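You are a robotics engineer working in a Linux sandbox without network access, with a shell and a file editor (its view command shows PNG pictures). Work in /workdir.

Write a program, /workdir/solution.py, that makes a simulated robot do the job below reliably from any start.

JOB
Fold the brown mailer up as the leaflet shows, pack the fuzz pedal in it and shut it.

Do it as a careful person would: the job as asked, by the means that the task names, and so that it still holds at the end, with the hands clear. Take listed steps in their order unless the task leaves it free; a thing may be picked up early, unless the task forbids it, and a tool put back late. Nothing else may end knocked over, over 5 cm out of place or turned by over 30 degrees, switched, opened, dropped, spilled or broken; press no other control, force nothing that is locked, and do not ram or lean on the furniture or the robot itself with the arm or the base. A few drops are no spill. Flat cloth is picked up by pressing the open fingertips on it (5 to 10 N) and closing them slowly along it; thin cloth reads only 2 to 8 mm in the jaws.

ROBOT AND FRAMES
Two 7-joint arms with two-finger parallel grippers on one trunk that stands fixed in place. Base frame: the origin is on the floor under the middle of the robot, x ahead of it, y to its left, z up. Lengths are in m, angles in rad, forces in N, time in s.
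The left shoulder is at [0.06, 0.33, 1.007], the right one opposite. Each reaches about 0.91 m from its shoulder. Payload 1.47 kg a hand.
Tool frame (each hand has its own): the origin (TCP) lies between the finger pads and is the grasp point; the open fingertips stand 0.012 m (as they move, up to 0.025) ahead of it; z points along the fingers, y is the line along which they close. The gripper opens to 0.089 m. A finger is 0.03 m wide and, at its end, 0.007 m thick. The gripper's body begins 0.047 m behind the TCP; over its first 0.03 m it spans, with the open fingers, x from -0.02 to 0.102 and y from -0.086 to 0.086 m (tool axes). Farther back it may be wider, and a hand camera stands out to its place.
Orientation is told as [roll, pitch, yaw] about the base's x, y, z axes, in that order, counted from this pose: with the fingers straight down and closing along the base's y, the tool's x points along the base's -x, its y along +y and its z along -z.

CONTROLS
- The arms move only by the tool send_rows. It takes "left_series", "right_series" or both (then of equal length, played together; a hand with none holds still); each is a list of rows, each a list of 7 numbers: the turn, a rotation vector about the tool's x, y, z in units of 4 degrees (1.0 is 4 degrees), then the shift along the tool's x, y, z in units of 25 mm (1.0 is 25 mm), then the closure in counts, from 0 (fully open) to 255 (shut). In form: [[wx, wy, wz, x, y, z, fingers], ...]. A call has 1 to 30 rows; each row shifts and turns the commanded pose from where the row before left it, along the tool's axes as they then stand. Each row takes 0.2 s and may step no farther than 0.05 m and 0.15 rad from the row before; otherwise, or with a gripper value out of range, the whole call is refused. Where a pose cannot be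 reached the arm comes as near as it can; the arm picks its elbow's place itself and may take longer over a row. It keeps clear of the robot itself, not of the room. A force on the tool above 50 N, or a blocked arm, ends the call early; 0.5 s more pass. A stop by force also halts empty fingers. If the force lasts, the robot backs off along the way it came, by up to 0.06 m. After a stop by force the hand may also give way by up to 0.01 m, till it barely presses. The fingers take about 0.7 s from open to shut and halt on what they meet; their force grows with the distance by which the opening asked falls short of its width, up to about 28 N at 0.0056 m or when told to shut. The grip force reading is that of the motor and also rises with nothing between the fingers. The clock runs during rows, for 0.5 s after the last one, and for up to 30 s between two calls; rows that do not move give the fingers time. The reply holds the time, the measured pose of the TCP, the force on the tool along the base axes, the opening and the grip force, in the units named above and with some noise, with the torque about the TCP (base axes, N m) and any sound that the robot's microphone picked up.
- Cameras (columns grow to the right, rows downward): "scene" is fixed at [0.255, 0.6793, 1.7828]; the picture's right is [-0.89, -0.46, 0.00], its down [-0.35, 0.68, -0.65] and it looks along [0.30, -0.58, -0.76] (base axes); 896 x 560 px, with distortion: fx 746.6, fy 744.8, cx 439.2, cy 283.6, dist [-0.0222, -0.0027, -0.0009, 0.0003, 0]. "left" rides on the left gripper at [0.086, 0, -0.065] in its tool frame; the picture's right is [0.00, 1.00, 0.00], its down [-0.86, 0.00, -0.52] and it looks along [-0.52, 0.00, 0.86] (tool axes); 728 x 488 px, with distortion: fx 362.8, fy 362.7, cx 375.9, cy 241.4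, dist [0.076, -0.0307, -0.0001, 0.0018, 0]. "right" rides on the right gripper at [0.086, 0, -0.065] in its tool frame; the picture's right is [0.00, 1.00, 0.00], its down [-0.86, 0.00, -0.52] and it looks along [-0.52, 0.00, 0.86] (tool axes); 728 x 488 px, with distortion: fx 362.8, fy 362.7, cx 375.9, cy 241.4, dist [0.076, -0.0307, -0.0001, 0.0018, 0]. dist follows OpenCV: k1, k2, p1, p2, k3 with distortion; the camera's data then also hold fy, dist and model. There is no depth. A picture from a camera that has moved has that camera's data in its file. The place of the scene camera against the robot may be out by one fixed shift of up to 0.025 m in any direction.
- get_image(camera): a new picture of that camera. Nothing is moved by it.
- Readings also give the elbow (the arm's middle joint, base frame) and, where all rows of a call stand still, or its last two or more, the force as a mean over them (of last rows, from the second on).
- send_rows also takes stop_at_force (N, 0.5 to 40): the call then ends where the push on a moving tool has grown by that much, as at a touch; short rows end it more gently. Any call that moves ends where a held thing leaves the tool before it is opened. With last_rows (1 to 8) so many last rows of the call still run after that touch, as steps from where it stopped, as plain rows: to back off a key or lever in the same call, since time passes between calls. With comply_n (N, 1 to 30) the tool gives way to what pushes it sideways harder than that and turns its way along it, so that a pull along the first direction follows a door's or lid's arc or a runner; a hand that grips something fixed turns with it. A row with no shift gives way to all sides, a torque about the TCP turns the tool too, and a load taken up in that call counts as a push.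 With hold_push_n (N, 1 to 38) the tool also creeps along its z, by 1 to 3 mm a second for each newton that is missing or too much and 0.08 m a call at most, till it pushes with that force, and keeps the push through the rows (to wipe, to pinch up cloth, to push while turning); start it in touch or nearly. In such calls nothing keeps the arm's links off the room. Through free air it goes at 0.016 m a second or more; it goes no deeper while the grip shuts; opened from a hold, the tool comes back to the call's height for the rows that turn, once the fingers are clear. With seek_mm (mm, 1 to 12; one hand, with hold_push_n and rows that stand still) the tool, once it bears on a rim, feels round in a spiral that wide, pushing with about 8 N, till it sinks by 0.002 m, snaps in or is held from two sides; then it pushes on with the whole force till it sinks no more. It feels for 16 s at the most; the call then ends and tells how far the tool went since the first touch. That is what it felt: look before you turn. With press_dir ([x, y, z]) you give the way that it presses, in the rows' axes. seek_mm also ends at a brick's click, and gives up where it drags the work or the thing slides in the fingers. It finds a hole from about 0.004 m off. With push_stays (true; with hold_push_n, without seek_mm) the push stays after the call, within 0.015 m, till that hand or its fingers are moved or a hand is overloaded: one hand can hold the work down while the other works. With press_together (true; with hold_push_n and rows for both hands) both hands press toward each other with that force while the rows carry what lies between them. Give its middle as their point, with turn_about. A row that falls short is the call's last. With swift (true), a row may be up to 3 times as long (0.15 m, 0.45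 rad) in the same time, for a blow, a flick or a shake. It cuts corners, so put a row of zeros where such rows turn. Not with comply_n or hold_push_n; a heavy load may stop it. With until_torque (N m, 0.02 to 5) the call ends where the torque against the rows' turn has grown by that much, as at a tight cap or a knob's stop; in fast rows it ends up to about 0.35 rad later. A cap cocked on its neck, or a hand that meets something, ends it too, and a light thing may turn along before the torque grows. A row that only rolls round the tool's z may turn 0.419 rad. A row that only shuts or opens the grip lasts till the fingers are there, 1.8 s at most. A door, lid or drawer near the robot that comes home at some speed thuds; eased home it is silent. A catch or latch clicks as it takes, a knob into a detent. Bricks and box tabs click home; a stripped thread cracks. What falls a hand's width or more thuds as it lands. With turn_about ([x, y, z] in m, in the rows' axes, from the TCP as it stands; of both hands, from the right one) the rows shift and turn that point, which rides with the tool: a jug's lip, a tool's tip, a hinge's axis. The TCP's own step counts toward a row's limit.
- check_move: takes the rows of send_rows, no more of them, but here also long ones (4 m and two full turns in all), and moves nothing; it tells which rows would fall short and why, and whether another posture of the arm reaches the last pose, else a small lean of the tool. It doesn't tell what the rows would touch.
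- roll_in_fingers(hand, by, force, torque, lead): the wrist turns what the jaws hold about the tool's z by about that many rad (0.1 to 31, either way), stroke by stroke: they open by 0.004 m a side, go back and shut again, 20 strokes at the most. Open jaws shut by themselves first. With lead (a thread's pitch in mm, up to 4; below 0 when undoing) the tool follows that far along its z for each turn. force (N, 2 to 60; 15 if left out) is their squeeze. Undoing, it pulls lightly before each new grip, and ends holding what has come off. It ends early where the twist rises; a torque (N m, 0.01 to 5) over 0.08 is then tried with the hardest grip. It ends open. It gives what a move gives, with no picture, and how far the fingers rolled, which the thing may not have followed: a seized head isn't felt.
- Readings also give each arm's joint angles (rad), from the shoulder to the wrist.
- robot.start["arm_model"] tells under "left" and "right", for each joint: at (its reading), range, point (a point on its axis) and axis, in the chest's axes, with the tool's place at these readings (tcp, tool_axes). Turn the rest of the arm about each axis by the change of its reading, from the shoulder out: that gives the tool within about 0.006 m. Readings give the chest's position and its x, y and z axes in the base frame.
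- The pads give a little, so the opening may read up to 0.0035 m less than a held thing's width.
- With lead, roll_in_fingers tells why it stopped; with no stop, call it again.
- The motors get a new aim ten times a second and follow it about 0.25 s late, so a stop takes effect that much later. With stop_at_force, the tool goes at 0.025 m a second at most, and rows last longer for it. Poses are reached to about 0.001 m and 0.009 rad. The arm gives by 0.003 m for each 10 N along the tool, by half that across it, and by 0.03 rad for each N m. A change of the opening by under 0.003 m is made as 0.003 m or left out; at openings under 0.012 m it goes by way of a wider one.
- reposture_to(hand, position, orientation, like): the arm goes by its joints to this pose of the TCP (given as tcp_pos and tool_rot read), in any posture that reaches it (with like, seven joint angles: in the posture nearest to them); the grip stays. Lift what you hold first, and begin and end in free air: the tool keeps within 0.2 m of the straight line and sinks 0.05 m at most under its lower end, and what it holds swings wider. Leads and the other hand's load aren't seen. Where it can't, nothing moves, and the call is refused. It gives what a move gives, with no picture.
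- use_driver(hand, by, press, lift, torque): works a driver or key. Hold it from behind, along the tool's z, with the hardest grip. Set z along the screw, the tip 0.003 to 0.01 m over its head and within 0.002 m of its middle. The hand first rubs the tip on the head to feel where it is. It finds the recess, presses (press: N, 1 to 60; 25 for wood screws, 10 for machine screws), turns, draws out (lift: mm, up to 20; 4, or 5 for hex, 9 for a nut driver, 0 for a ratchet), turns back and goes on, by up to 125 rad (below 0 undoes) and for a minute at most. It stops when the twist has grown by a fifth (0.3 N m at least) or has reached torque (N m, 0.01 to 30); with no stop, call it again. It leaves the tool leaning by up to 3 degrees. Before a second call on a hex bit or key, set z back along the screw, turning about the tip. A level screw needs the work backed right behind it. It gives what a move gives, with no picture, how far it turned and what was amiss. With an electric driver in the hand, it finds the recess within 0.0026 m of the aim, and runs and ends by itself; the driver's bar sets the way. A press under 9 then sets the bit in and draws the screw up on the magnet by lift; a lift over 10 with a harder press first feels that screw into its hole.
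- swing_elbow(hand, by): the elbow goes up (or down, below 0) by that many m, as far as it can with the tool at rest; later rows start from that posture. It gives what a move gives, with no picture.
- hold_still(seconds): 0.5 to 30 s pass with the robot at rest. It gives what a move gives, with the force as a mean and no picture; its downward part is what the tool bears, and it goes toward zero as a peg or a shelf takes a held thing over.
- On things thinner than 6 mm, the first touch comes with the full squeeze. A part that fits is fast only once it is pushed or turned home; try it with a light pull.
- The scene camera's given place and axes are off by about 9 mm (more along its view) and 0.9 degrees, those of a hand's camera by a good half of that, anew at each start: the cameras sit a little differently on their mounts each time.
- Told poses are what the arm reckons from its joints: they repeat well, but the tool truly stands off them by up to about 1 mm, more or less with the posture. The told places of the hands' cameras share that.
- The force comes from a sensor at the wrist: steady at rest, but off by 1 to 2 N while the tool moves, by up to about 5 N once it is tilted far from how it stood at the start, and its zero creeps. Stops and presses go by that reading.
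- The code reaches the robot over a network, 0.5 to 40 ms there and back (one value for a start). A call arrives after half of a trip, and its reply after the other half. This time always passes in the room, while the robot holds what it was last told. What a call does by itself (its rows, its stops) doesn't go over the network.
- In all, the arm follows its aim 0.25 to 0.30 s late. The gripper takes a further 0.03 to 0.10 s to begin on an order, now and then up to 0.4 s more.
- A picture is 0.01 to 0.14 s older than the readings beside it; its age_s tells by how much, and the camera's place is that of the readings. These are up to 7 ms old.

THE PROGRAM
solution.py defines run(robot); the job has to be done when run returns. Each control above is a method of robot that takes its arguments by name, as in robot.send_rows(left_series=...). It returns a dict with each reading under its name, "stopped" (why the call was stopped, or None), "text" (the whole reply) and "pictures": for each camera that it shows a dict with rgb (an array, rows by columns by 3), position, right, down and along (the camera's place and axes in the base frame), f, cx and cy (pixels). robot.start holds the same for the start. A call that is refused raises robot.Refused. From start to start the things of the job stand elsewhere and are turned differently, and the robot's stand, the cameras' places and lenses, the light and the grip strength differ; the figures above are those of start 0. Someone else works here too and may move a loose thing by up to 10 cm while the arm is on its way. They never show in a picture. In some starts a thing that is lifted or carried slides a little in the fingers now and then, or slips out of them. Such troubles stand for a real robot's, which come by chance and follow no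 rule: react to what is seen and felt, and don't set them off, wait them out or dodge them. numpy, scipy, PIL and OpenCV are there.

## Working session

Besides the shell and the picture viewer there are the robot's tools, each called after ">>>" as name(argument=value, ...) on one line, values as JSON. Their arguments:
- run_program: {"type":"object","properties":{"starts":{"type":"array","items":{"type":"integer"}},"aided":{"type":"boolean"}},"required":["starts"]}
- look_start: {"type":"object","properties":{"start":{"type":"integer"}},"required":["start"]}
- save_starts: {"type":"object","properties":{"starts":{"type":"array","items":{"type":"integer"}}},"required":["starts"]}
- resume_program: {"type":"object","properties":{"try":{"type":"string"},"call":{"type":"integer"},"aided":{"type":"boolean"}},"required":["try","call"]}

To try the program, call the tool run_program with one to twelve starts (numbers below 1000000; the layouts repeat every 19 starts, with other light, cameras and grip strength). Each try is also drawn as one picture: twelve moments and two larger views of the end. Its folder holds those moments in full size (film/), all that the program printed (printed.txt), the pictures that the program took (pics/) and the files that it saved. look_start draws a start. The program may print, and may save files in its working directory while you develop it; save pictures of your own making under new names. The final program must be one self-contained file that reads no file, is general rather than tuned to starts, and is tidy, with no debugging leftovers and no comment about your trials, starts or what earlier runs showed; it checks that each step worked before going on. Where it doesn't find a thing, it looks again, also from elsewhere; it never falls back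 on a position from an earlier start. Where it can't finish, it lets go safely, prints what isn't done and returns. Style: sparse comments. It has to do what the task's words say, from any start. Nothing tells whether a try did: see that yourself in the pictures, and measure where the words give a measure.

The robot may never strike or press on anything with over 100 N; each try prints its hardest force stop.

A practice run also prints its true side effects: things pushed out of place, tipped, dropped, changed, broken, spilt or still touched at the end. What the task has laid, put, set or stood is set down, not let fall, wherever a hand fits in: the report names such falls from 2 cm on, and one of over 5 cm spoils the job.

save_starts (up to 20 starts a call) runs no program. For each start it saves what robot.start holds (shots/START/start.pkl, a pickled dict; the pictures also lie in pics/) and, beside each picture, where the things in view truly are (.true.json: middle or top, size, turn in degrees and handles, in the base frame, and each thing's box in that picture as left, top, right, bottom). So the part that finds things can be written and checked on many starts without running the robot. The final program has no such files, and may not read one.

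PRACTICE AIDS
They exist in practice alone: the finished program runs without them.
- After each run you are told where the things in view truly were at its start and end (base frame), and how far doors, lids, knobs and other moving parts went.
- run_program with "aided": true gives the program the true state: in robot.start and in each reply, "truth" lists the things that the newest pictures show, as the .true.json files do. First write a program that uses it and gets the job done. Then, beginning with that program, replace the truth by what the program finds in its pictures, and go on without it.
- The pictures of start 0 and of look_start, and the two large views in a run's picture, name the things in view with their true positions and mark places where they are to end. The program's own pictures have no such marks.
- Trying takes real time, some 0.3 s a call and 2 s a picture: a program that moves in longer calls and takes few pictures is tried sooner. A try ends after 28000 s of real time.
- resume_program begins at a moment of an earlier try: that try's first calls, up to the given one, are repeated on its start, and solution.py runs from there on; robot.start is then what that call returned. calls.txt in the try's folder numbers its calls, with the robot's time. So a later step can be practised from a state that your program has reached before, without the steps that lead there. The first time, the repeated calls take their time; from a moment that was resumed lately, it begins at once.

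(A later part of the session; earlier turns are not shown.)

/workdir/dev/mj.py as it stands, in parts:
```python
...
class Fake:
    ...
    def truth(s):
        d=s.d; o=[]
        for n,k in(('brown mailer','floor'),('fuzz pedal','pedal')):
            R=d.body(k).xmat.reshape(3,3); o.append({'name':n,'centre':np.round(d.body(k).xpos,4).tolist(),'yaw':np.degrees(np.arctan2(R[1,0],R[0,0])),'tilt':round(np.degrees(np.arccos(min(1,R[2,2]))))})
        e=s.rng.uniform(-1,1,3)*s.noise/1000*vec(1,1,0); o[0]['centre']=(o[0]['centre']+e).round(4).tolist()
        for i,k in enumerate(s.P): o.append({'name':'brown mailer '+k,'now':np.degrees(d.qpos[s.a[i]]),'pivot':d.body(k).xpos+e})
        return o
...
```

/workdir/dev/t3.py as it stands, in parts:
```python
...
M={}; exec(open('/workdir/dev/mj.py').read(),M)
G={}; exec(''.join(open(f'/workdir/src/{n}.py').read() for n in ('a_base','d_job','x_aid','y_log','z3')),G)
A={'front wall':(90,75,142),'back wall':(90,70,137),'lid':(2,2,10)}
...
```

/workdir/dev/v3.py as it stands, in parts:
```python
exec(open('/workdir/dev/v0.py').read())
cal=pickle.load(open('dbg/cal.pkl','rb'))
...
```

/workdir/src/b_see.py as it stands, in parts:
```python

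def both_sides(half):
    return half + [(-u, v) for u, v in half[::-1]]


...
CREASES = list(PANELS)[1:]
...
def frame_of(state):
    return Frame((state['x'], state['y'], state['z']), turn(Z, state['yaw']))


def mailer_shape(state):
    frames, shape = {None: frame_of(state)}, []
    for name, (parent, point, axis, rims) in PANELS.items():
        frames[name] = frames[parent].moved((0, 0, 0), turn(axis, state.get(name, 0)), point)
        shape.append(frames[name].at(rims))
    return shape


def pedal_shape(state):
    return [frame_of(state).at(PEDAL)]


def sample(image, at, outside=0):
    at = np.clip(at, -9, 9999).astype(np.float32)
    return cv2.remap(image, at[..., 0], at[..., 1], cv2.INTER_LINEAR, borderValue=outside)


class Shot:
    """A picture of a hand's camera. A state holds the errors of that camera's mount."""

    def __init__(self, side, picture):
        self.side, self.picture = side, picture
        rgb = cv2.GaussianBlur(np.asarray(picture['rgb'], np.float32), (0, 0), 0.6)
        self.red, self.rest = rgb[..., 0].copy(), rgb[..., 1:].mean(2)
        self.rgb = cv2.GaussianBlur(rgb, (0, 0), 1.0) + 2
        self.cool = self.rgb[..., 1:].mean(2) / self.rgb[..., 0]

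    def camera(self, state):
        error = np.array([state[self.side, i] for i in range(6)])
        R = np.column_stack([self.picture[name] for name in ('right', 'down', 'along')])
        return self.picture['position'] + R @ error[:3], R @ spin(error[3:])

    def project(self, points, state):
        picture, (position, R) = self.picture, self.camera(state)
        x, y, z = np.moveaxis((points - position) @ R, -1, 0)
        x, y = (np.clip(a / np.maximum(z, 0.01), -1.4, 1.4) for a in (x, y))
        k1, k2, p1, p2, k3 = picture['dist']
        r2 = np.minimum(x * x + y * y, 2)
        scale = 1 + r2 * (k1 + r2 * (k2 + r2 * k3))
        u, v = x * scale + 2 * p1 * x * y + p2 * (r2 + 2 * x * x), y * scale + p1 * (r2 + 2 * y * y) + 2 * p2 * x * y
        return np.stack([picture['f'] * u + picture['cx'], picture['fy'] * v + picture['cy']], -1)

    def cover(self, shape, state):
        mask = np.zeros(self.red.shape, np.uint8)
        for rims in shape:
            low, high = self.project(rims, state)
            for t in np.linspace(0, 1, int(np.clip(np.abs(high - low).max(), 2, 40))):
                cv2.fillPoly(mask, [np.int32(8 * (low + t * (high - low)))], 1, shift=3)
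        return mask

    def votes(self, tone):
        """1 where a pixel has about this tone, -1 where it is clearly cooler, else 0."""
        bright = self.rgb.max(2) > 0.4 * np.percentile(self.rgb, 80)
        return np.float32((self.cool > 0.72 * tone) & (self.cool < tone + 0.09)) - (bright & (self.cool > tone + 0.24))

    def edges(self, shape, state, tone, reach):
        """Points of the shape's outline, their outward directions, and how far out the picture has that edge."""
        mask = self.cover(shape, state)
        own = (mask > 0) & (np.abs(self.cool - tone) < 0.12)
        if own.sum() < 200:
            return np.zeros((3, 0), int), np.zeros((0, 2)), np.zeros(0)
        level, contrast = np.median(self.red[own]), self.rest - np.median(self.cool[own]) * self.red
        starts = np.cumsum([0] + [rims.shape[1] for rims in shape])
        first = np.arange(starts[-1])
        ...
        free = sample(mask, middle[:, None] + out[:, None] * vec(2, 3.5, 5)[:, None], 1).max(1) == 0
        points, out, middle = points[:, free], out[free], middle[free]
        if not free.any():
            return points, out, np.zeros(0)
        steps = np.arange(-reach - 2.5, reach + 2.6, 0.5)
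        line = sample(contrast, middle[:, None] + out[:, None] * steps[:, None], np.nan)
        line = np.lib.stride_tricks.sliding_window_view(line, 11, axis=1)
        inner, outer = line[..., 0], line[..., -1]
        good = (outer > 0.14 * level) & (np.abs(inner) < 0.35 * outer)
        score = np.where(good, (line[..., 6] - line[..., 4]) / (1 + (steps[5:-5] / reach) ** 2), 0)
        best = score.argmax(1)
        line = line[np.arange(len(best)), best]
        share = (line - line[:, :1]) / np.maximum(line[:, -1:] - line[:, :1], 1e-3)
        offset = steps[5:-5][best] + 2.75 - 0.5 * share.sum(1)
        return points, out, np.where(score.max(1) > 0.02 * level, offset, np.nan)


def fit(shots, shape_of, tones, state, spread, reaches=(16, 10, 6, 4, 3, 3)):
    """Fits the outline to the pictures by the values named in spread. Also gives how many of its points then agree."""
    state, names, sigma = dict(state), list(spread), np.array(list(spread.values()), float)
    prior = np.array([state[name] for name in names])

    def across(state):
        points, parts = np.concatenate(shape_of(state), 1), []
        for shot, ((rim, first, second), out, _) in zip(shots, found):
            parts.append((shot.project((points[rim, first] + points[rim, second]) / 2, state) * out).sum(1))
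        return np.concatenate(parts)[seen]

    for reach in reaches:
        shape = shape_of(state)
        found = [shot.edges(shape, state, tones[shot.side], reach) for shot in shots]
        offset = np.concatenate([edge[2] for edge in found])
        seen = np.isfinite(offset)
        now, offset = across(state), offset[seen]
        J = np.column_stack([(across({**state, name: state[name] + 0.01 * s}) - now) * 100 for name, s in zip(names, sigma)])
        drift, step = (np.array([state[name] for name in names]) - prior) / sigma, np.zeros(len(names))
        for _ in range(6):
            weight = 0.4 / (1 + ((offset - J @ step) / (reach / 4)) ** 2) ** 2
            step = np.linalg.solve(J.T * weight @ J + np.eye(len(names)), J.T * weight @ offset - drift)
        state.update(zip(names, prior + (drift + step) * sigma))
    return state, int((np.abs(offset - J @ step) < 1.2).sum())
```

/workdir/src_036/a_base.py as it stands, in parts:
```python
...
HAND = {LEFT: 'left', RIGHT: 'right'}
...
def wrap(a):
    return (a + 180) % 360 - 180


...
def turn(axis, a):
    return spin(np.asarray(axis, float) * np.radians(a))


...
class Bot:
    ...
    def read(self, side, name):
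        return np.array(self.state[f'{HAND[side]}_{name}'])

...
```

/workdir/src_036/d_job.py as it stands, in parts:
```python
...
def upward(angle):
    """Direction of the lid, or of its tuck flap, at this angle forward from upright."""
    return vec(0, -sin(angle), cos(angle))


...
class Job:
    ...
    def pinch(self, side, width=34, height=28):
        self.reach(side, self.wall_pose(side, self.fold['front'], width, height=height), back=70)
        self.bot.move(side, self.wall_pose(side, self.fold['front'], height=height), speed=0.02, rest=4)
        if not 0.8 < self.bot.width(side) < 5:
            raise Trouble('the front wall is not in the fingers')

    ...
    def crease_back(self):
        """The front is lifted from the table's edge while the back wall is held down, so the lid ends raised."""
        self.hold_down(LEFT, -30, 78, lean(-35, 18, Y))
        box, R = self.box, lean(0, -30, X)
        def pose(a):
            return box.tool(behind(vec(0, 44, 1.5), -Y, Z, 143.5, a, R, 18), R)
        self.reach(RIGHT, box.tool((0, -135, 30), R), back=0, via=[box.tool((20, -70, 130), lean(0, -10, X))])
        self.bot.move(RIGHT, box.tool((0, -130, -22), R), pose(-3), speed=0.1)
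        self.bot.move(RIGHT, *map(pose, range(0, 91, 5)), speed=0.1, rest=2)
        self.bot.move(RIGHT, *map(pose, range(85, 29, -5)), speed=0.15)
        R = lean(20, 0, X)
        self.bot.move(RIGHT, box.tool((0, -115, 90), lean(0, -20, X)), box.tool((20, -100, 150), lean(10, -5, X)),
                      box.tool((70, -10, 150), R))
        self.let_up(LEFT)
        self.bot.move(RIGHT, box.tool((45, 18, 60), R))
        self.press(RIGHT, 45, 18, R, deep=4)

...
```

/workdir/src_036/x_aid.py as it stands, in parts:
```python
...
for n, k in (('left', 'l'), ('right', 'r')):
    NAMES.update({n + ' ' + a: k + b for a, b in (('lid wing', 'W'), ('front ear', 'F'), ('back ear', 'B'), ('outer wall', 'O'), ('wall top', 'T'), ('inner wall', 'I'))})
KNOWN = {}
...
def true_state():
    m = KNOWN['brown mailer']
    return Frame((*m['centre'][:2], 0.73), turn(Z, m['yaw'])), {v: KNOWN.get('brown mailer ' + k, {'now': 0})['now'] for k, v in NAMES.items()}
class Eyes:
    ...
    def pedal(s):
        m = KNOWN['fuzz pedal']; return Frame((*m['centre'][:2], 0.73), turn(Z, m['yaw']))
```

```bash
cd /workdir; python - <<'E'
s=open('src/b_see.py').read()
i=s.index("class Shot:"); j=s.index("    def camera(")
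s=s[:i]+'''class Shot:
    """A picture of a hand's camera, with white as 1. The errors of the camera's mount are part of a state."""

    def __init__(self, side, picture, white):
        self.side, self.picture = side, picture
        rgb = np.float32(picture['rgb'] / white)
        fine = cv2.GaussianBlur(rgb, (0, 0), 0.6)
        self.red, self.rest = fine[..., 0], fine[..., 1:].mean(2)
        self.rgb = cv2.GaussianBlur(rgb, (0, 0), 1.0) + 0.01
        r, g, b = np.moveaxis(self.rgb, 2, 0)
        self.cool = (g + b) / (2 * r)
        self.orange = np.float32((self.cool < ORANGE + 0.1) & (g > 1.35 * b) & (r > 0.3))
        self.blue = np.float32((b > 1.3 * r) & (b > 1.08 * g) & (b > 0.25))
        self.brown = np.float32((self.cool > ORANGE + 0.1) & (self.cool < BROWN + 0.05) & (g > b) & (r > 0.15))
        self.votes = self.brown - ((self.cool > 0.94) & (b > 0.3))

'''+s[j:]
i=s.index("    def votes("); j=s.index("    def edges(")
s=s[:i]+'''    def conflict(self, shape, state):
        """How much mat shows inside the shape, and how much card just outside it."""
        mask = self.cover(shape, state)
        inner, near, far = cv2.erode(mask, np.ones((5, 5))), *(cv2.dilate(mask, np.ones((n, n))) for n in (7, 27))
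        return ((self.blue * inner).sum() + (self.brown * (far - near)).sum()) / ((far - near).sum() + 1)

'''+s[j:]
s=s.replace("def fit(shots, shape_of, tones, state","def fit(shots, shape_of, tone, state").replace("tones[shot.side]","tone")
s=s.replace("\n\ndef both_sides","""

# Tones, as the mean of green and blue over red
BROWN, ORANGE = 0.76, 0.45


def both_sides""",1)
s=s.replace("outer > 0.14 * level","outer > 0.12 * level")
open('src/b_see.py','w').write(s)
E
cat > src/c_eyes.py <<'E'


MOUNTS = {(side, i): 0.005 if i < 3 else 0.01 for side in HAND for i in range(6)}
PLACE = {'x': 0.01, 'y': 0.01, 'yaw': 3}


def plane(xs, ys, z):
    return np.stack(np.broadcast_arrays(xs[:, None], ys[None], z), -1)


class Eyes:
    """Keeps what is known of the mailer (its place and the angles of its creases), the pedal and the table."""

    def __init__(self, robot):
        self.robot, self.white, self.calibrated = robot, {}, False
        # The table's height starts as a guess: it is fitted to the pictures and then felt.
        self.state = {'x': 0.55, 'y': 0.05, 'z': 0.73, 'yaw': 0, **dict.fromkeys([*CREASES, *MOUNTS], 0)}
        self.pedal = self.mat = self.edge = None

    def shoot(self, side):
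        picture = self.robot.get_image(camera=HAND[side])['pictures'][HAND[side]]
        if side not in self.white:
            rgb = cv2.GaussianBlur(np.float32(picture['rgb']), (0, 0), 1.0)
            self.white[side] = np.median(rgb[rgb.min(2) >= np.percentile(rgb.min(2), 93)], 0)
        return Shot(side, picture, self.white[side])

    def from_above(self, shots, name, grid):
        return np.array([sample(getattr(shot, name), shot.project(grid, self.state)) for shot in shots])

    def search(self, shots, radius):
        """The likeliest places of the mailer, folded as it is, within this radius of where it was."""
        shape = mailer_shape({**self.state, 'x': 0, 'y': 0, 'yaw': 0})
        points = np.concatenate([0.8 * rims[1] + 0.2 * rims[1].mean(0) for rims in shape])[::8]
        votes = [cv2.GaussianBlur(shot.votes, (0, 0), 3) for shot in shots]

        def ranked(x, y, yaws, radius, step):
            steps = np.arange(-radius, radius + step / 2, step)
            spots, rows = plane(x + steps, y + steps, 0).reshape(-1, 3), []
            for yaw in yaws:
                cloud = spots[:, None] + points @ turn(Z, yaw).T
                score = sum(sample(v, shot.project(cloud, self.state)).sum(1) for shot, v in zip(shots, votes))
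                rows.append((score.max(), *spots[score.argmax(), :2], yaw))
            return sorted(rows, reverse=True)

        rough = ranked(self.state['x'], self.state['y'], range(0, 360, 10), radius, 0.02)[:6]
        fine = [ranked(x, y, yaw + np.arange(-6, 7, 3), 0.02, 0.005)[0] for _, x, y, yaw in rough]
        return [{**self.state, 'x': x, 'y': y, 'yaw': wrap(yaw)} for _, x, y, yaw in fine]

    def settle(self, shots, state, doubt, spread):
        for name in doubt:
            def score(angle):
                shape = mailer_shape({**state, name: angle})
                return sum((shot.cover(shape, state) * shot.votes).sum() for shot in shots) - 3 * abs(angle - state[name])
            state = {**state, name: max([state[name], *range(-60 if name == 'lid' else 0, 121, 6)], key=score)}
        state, agree = fit(shots, mailer_shape, BROWN, state, {**PLACE, **spread, **dict.fromkeys(doubt, 8)})
        conflict = np.mean([shot.conflict(mailer_shape(state), state) for shot in shots])
        return agree / len(shots) * max(0, 1 - 4 * conflict), state

    def find_mailer(self, shots, doubt=(), radius=0.14):
        """Updates the state, the creases in doubt from scratch. Returns whether the pictures bear it out."""
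        spread = {name: 3 if self.state[name] else 0.5 for name in CREASES}
        if not self.calibrated:
            spread.update(MOUNTS, z=0.0002 if self.mat else 0.02)
        fits = [self.settle(shots, self.state, doubt, spread)] if self.mat else []
        if not fits or fits[0][0] < 60:
            fits += [self.settle(shots, state, doubt, spread) for state in self.search(shots, radius)]
        quality, state = max(fits, key=lambda f: f[0])
        if quality > 25:
            self.state = {**state, **{name: 0 for name in CREASES if not self.state[name] and name not in doubt}}
        self.quality = quality
        return quality > 25

    def calibrate(self, shots):
        state, agree = fit(shots, mailer_shape, BROWN, self.state, {**PLACE, **MOUNTS})
        self.calibrated = max(shot.conflict(mailer_shape(state), state) for shot in shots) < 0.1 and agree > 60 * len(shots)
        if self.calibrated:
            self.state = state
            self.find_edge(shots)

    def find_mat(self, shots):
        xs, ys = (self.state[name] + np.arange(-0.6, 0.6, 0.002) for name in 'xy')
        grid = plane(xs, ys, self.state['z'])
        blue = cv2.morphologyEx(np.uint8(self.from_above(shots, 'blue', grid).max(0) > 0.5), cv2.MORPH_OPEN, np.ones((5, 5)))
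        both = blue.copy()
        for rims in mailer_shape(self.state):
            cv2.fillPoly(both, [np.int32((rims[0, :, 1::-1] - (ys[0], xs[0])) / 0.002)], 1)
        labels = cv2.connectedComponents(cv2.dilate(both, np.ones((5, 5))))[1]
        spots = grid[(labels == labels[300, 300]) & (blue > 0), :2]
        if len(spots) > 10000:
            self.mat = np.percentile(spots, [0.1, 99.9], axis=0).tolist()
        return self.mat and self.find_edge(shots)

    def find_edge(self, shots):
        """The table's near edge is where the pale strip in front of the mat ends."""
        (front, right), (_, left) = self.mat
        xs, ends = front - np.arange(0.006, 0.08, 0.0005), []
        for strips in self.from_above(shots, 'rgb', plane(xs, np.arange(right, left, 0.004), self.state['z'] - 0.002)):
            pale = strips[:8].mean(0) + 1e-3
            other = np.abs(strips / pale - 1).max(2) > 0.14
            good = (pale.min(1) > 0.6) & (pale.min(1) > 0.9 * pale.max(1)) & other.any(0) & (strips.max(2).min(0) > 0)
            ends += xs[other.argmax(0)[good]].tolist()
        if len(ends) > 10:
            self.edge = float(np.median(ends))
        return self.edge

    def find_pedal(self, shots):
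        (front, right), (back, left) = self.mat
        grid = plane(np.arange(front - 0.05, back + 0.12, 0.002), np.arange(right - 0.08, left + 0.08, 0.002), self.state['z'] + 0.02)
        blobs = []
        for orange in self.from_above(shots, 'orange', grid):
            mask = cv2.morphologyEx(np.uint8(orange > 0.5), cv2.MORPH_CLOSE, np.ones((5, 5)))
            _, labels, stats, _ = cv2.connectedComponentsWithStats(cv2.morphologyEx(mask, cv2.MORPH_OPEN, np.ones((7, 7))))
            blobs += [grid[labels == i, :2] for i in range(1, len(stats)) if 400 < stats[i, 4] < 3000]
        fits = []
        for blob in blobs:
            (x, y), (a, b), yaw = cv2.minAreaRect(np.float32(blob))
            start = {**self.state, 'x': x, 'y': y, 'yaw': yaw + 90 * (b > a)}
            fits.append(fit(shots, pedal_shape, ORANGE, start, {'x': 0.01, 'y': 0.01, 'yaw': 10}))
        state, agree = max(fits, key=lambda f: f[1], default=(None, 0))
        self.agree = agree
        if agree > 12:
            self.pedal = frame_of(state)
        return agree > 12
E
cat > dev/v0.py <<'E'
import pickle,sys,time,glob,os
os.chdir('/workdir')
exec(''.join(open(f'/workdir/src/{n}.py').read() for n in ('a_base','b_see','c_eyes')))
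def tstate(truth):
    m=truth['brown mailer']; st=dict(x=m['centre'][0],y=m['centre'][1],z=0.73,yaw=m['yaw'])
    N={'front':'front wall','back':'back wall','lid':'lid','tuck':'tuck flap'}
    for c in CREASES:
        n=N[c] if c in N else HAND[c[1]]+' '+c[0].replace('wing','lid wing')
        st[c]=truth.get('brown mailer '+n,{'now':0})['now']
    return st
def draw(shot,shape,state,tone=BROWN,z=1,im=None):
    if im is None: im=cv2.resize(shot.picture['rgb'][...,::-1],None,fx=z,fy=z,interpolation=cv2.INTER_CUBIC)
    (rim,a,b),out,off=shot.edges(shape,state,tone,3); P=np.concatenate(shape,1); m=shot.project((P[rim,a]+P[rim,b])/2,state)
    for p,o in zip(m,off): cv2.circle(im,tuple(np.int32(((p+0.5)*z-0.5)*8)),8,(0,0,255) if not np.isfinite(o) else (0,255,0) if abs(o)<1.2 else (0,255,255),-1,shift=3)
    return im
class Cam:
    def get_image(s,camera): return {'pictures':{camera:s.p}}
def shot(e,side,p): e.robot.p=p; return e.shoot(side)
E
cat > dev/v1.py <<'E'
exec(open('/workdir/dev/v0.py').read()); ims=[]
for k in (2,5,8,15,17):
    d=pickle.load(open(f'runs/037_start{k}/survey.pkl','rb')); e=Eyes(Cam()); shots=[shot(e,s,p) for t,s,_,p in d['shots']]; st=tstate(d['truth']); P=d['truth']['fuzz pedal']
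    err=lambda:(np.round([(e.state[a]-st[a])*1000 for a in 'xyz'],1),round(wrap(e.state['yaw']-st['yaw']),2))
    perr=lambda:(e.agree,np.round((e.pedal.origin-P['centre'])[:2]*1000,1),round(wrap(2*(e.pedal.yaw-P['yaw']))/2,1))
    t=time.time(); ok=e.find_mailer(shots[:2],radius=0.3); print(k,ok,round(e.quality),err(),e.find_mat(shots[:2]),np.round(e.mat,3).tolist(),e.find_pedal(shots[:2]),perr(),'%.1fs'%(time.time()-t))
    e.state['z']=0.73; e.calibrate(shots[2:10]); print('   ',e.calibrated,err(),e.edge,[round(s.conflict(mailer_shape(e.state),e.state),3) for s in shots[2:10]],e.find_pedal(shots[10:]),perr())
    ps={**e.state,'x':e.pedal.origin[0],'y':e.pedal.origin[1],'yaw':e.pedal.yaw}; c=np.int32(shots[10].project(e.pedal.origin,ps))
    ims.append(draw(shots[10],pedal_shape(ps),ps,ORANGE,2)[2*c[1]-230:2*c[1]+170,2*c[0]-130:2*c[0]+130])
cv2.imwrite('dbg/a.png',np.hstack(ims))
E
python dev/v1.py
```

```text
2 True 303 (array([ 5. , -1.9, -0.9]), np.float64(0.24)) None [[0.324, -0.185], [0.72, 0.267]] True (56, array([ 6.6, -3. ]), -0.4) 1.8s
    True (array([0.7, 0.1, 0. ]), np.float64(0.24)) None [np.float64(0.0), np.float64(0.0), np.float64(0.0), np.float64(0.0), np.float64(0.001), np.float64(0.002), np.float64(0.002), np.float64(0.0)] True (26, array([5.9, 2.8]), -0.1)
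5 True 223 (array([ 2.5, -2.3, -0.3]), np.float64(0.04)) 0.34899938533206004 [[0.371, -0.186], [0.769, 0.268]] True (53, array([ 5.7, -4.3]), -1.9) 1.7s
    True (array([-0.1, -0.5,  0. ]), np.float64(0.13)) 0.36549938533206006 [np.float64(0.013), np.float64(0.012), np.float64(0.012), np.float64(0.009), np.float64(0.012), np.float64(0.008), np.float64(0.031), np.float64(0.012)] False (0, array([ 5.7, -4.3]), -1.9)
8 True 261 (array([ 2.8, -4.2, -2.9]), np.float64(0.12)) 0.40128163973926395 [[0.421, -0.037], [0.819, 0.413]] True (62, array([ 5.4, -5. ]), 1.4) 1.8s
    True (array([-0.6,  0.3,  0. ]), np.float64(0.07)) 0.39828163973926395 [np.float64(0.007), np.float64(0.002), np.float64(0.001), np.float64(0.004), np.float64(0.008), np.float64(0.003), np.float64(0.003), np.float64(0.003)] False (0, array([ 5.4, -5. ]), 1.4)
15 True 209 (array([-1. ,  0.3,  5.9]), np.float64(0.0)) 0.3940282655006544 [[0.415, -0.133], [0.813, 0.321]] True (52, array([-10.4,   0.4]), -2.5) 1.8s
    True (array([-1.3,  0.4,  0. ]), np.float64(-0.25)) 0.3940282655006544 [np.float64(0.004), np.float64(0.003), np.float64(0.004), np.float64(0.004), np.float64(0.0), np.float64(0.0), np.float64(0.0), np.float64(0.0)] True (20, array([-3. ,  6.5]), -0.1)
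17 True 209 (array([-3. , -1.9,  1.3]), np.float64(0.29)) 0.3440337423942734 [[0.364, -0.234], [0.762, 0.218]] True (59, array([-0. , -5.3]), -0.1) 1.7s
    True (array([-0.9,  0. ,  0. ]), np.float64(0.4)) 0.3460337423942734 [np.float64(0.008), np.float64(0.011), np.float64(0.009), np.float64(0.016), np.float64(0.009), np.float64(0.016), np.float64(0.01), np.float64(0.01)] True (36, array([-3.3, -3.4]), -0.4)
```

View /workdir/dbg/a.png

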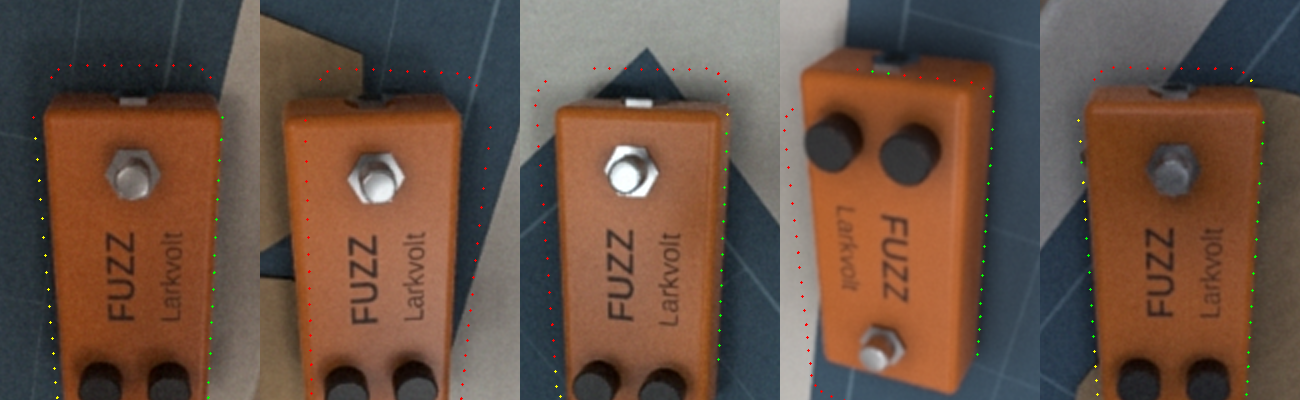

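```bash
cd /workdir; ls; ls src dev; cat mk.sh; wc -l src/*
```

```text
__pycache__
dbg
dev
mk.sh
pics
runs
shots
solution.py
src
src_036
start0
dev:
aid.py
core.py
dbg.py
e1.py
e10.py
e11.py
e12.py
e2.py
e3.py
e4.py
e5.py
e6.py
e7.py
e8.py
e9.py
kin.py
mj.py
prim.py
prim2.py
t1.py
t2.py
t3.py
top.py
v0.py
v1.py
v2.py
v3.py
vis.py

src:
a_base.py
b_see.py
c_eyes.py
d_job.py
x_aid.py
y_log.py
z1.py
z2.py
z3.py
z4.py
#!/bin/bash
cd /workdir/src; for n in "$@"; do cat $n.py; done > ../solution.py; python -m py_compile ../solution.py && wc -l ../solution.py
  227 src/a_base.py
  175 src/b_see.py
  123 src/c_eyes.py
  364 src/d_job.py
   30 src/x_aid.py
   55 src/y_log.py
    5 src/z1.py
   13 src/z2.py
    5 src/z3.py
   32 src/z4.py
 1029 total
```

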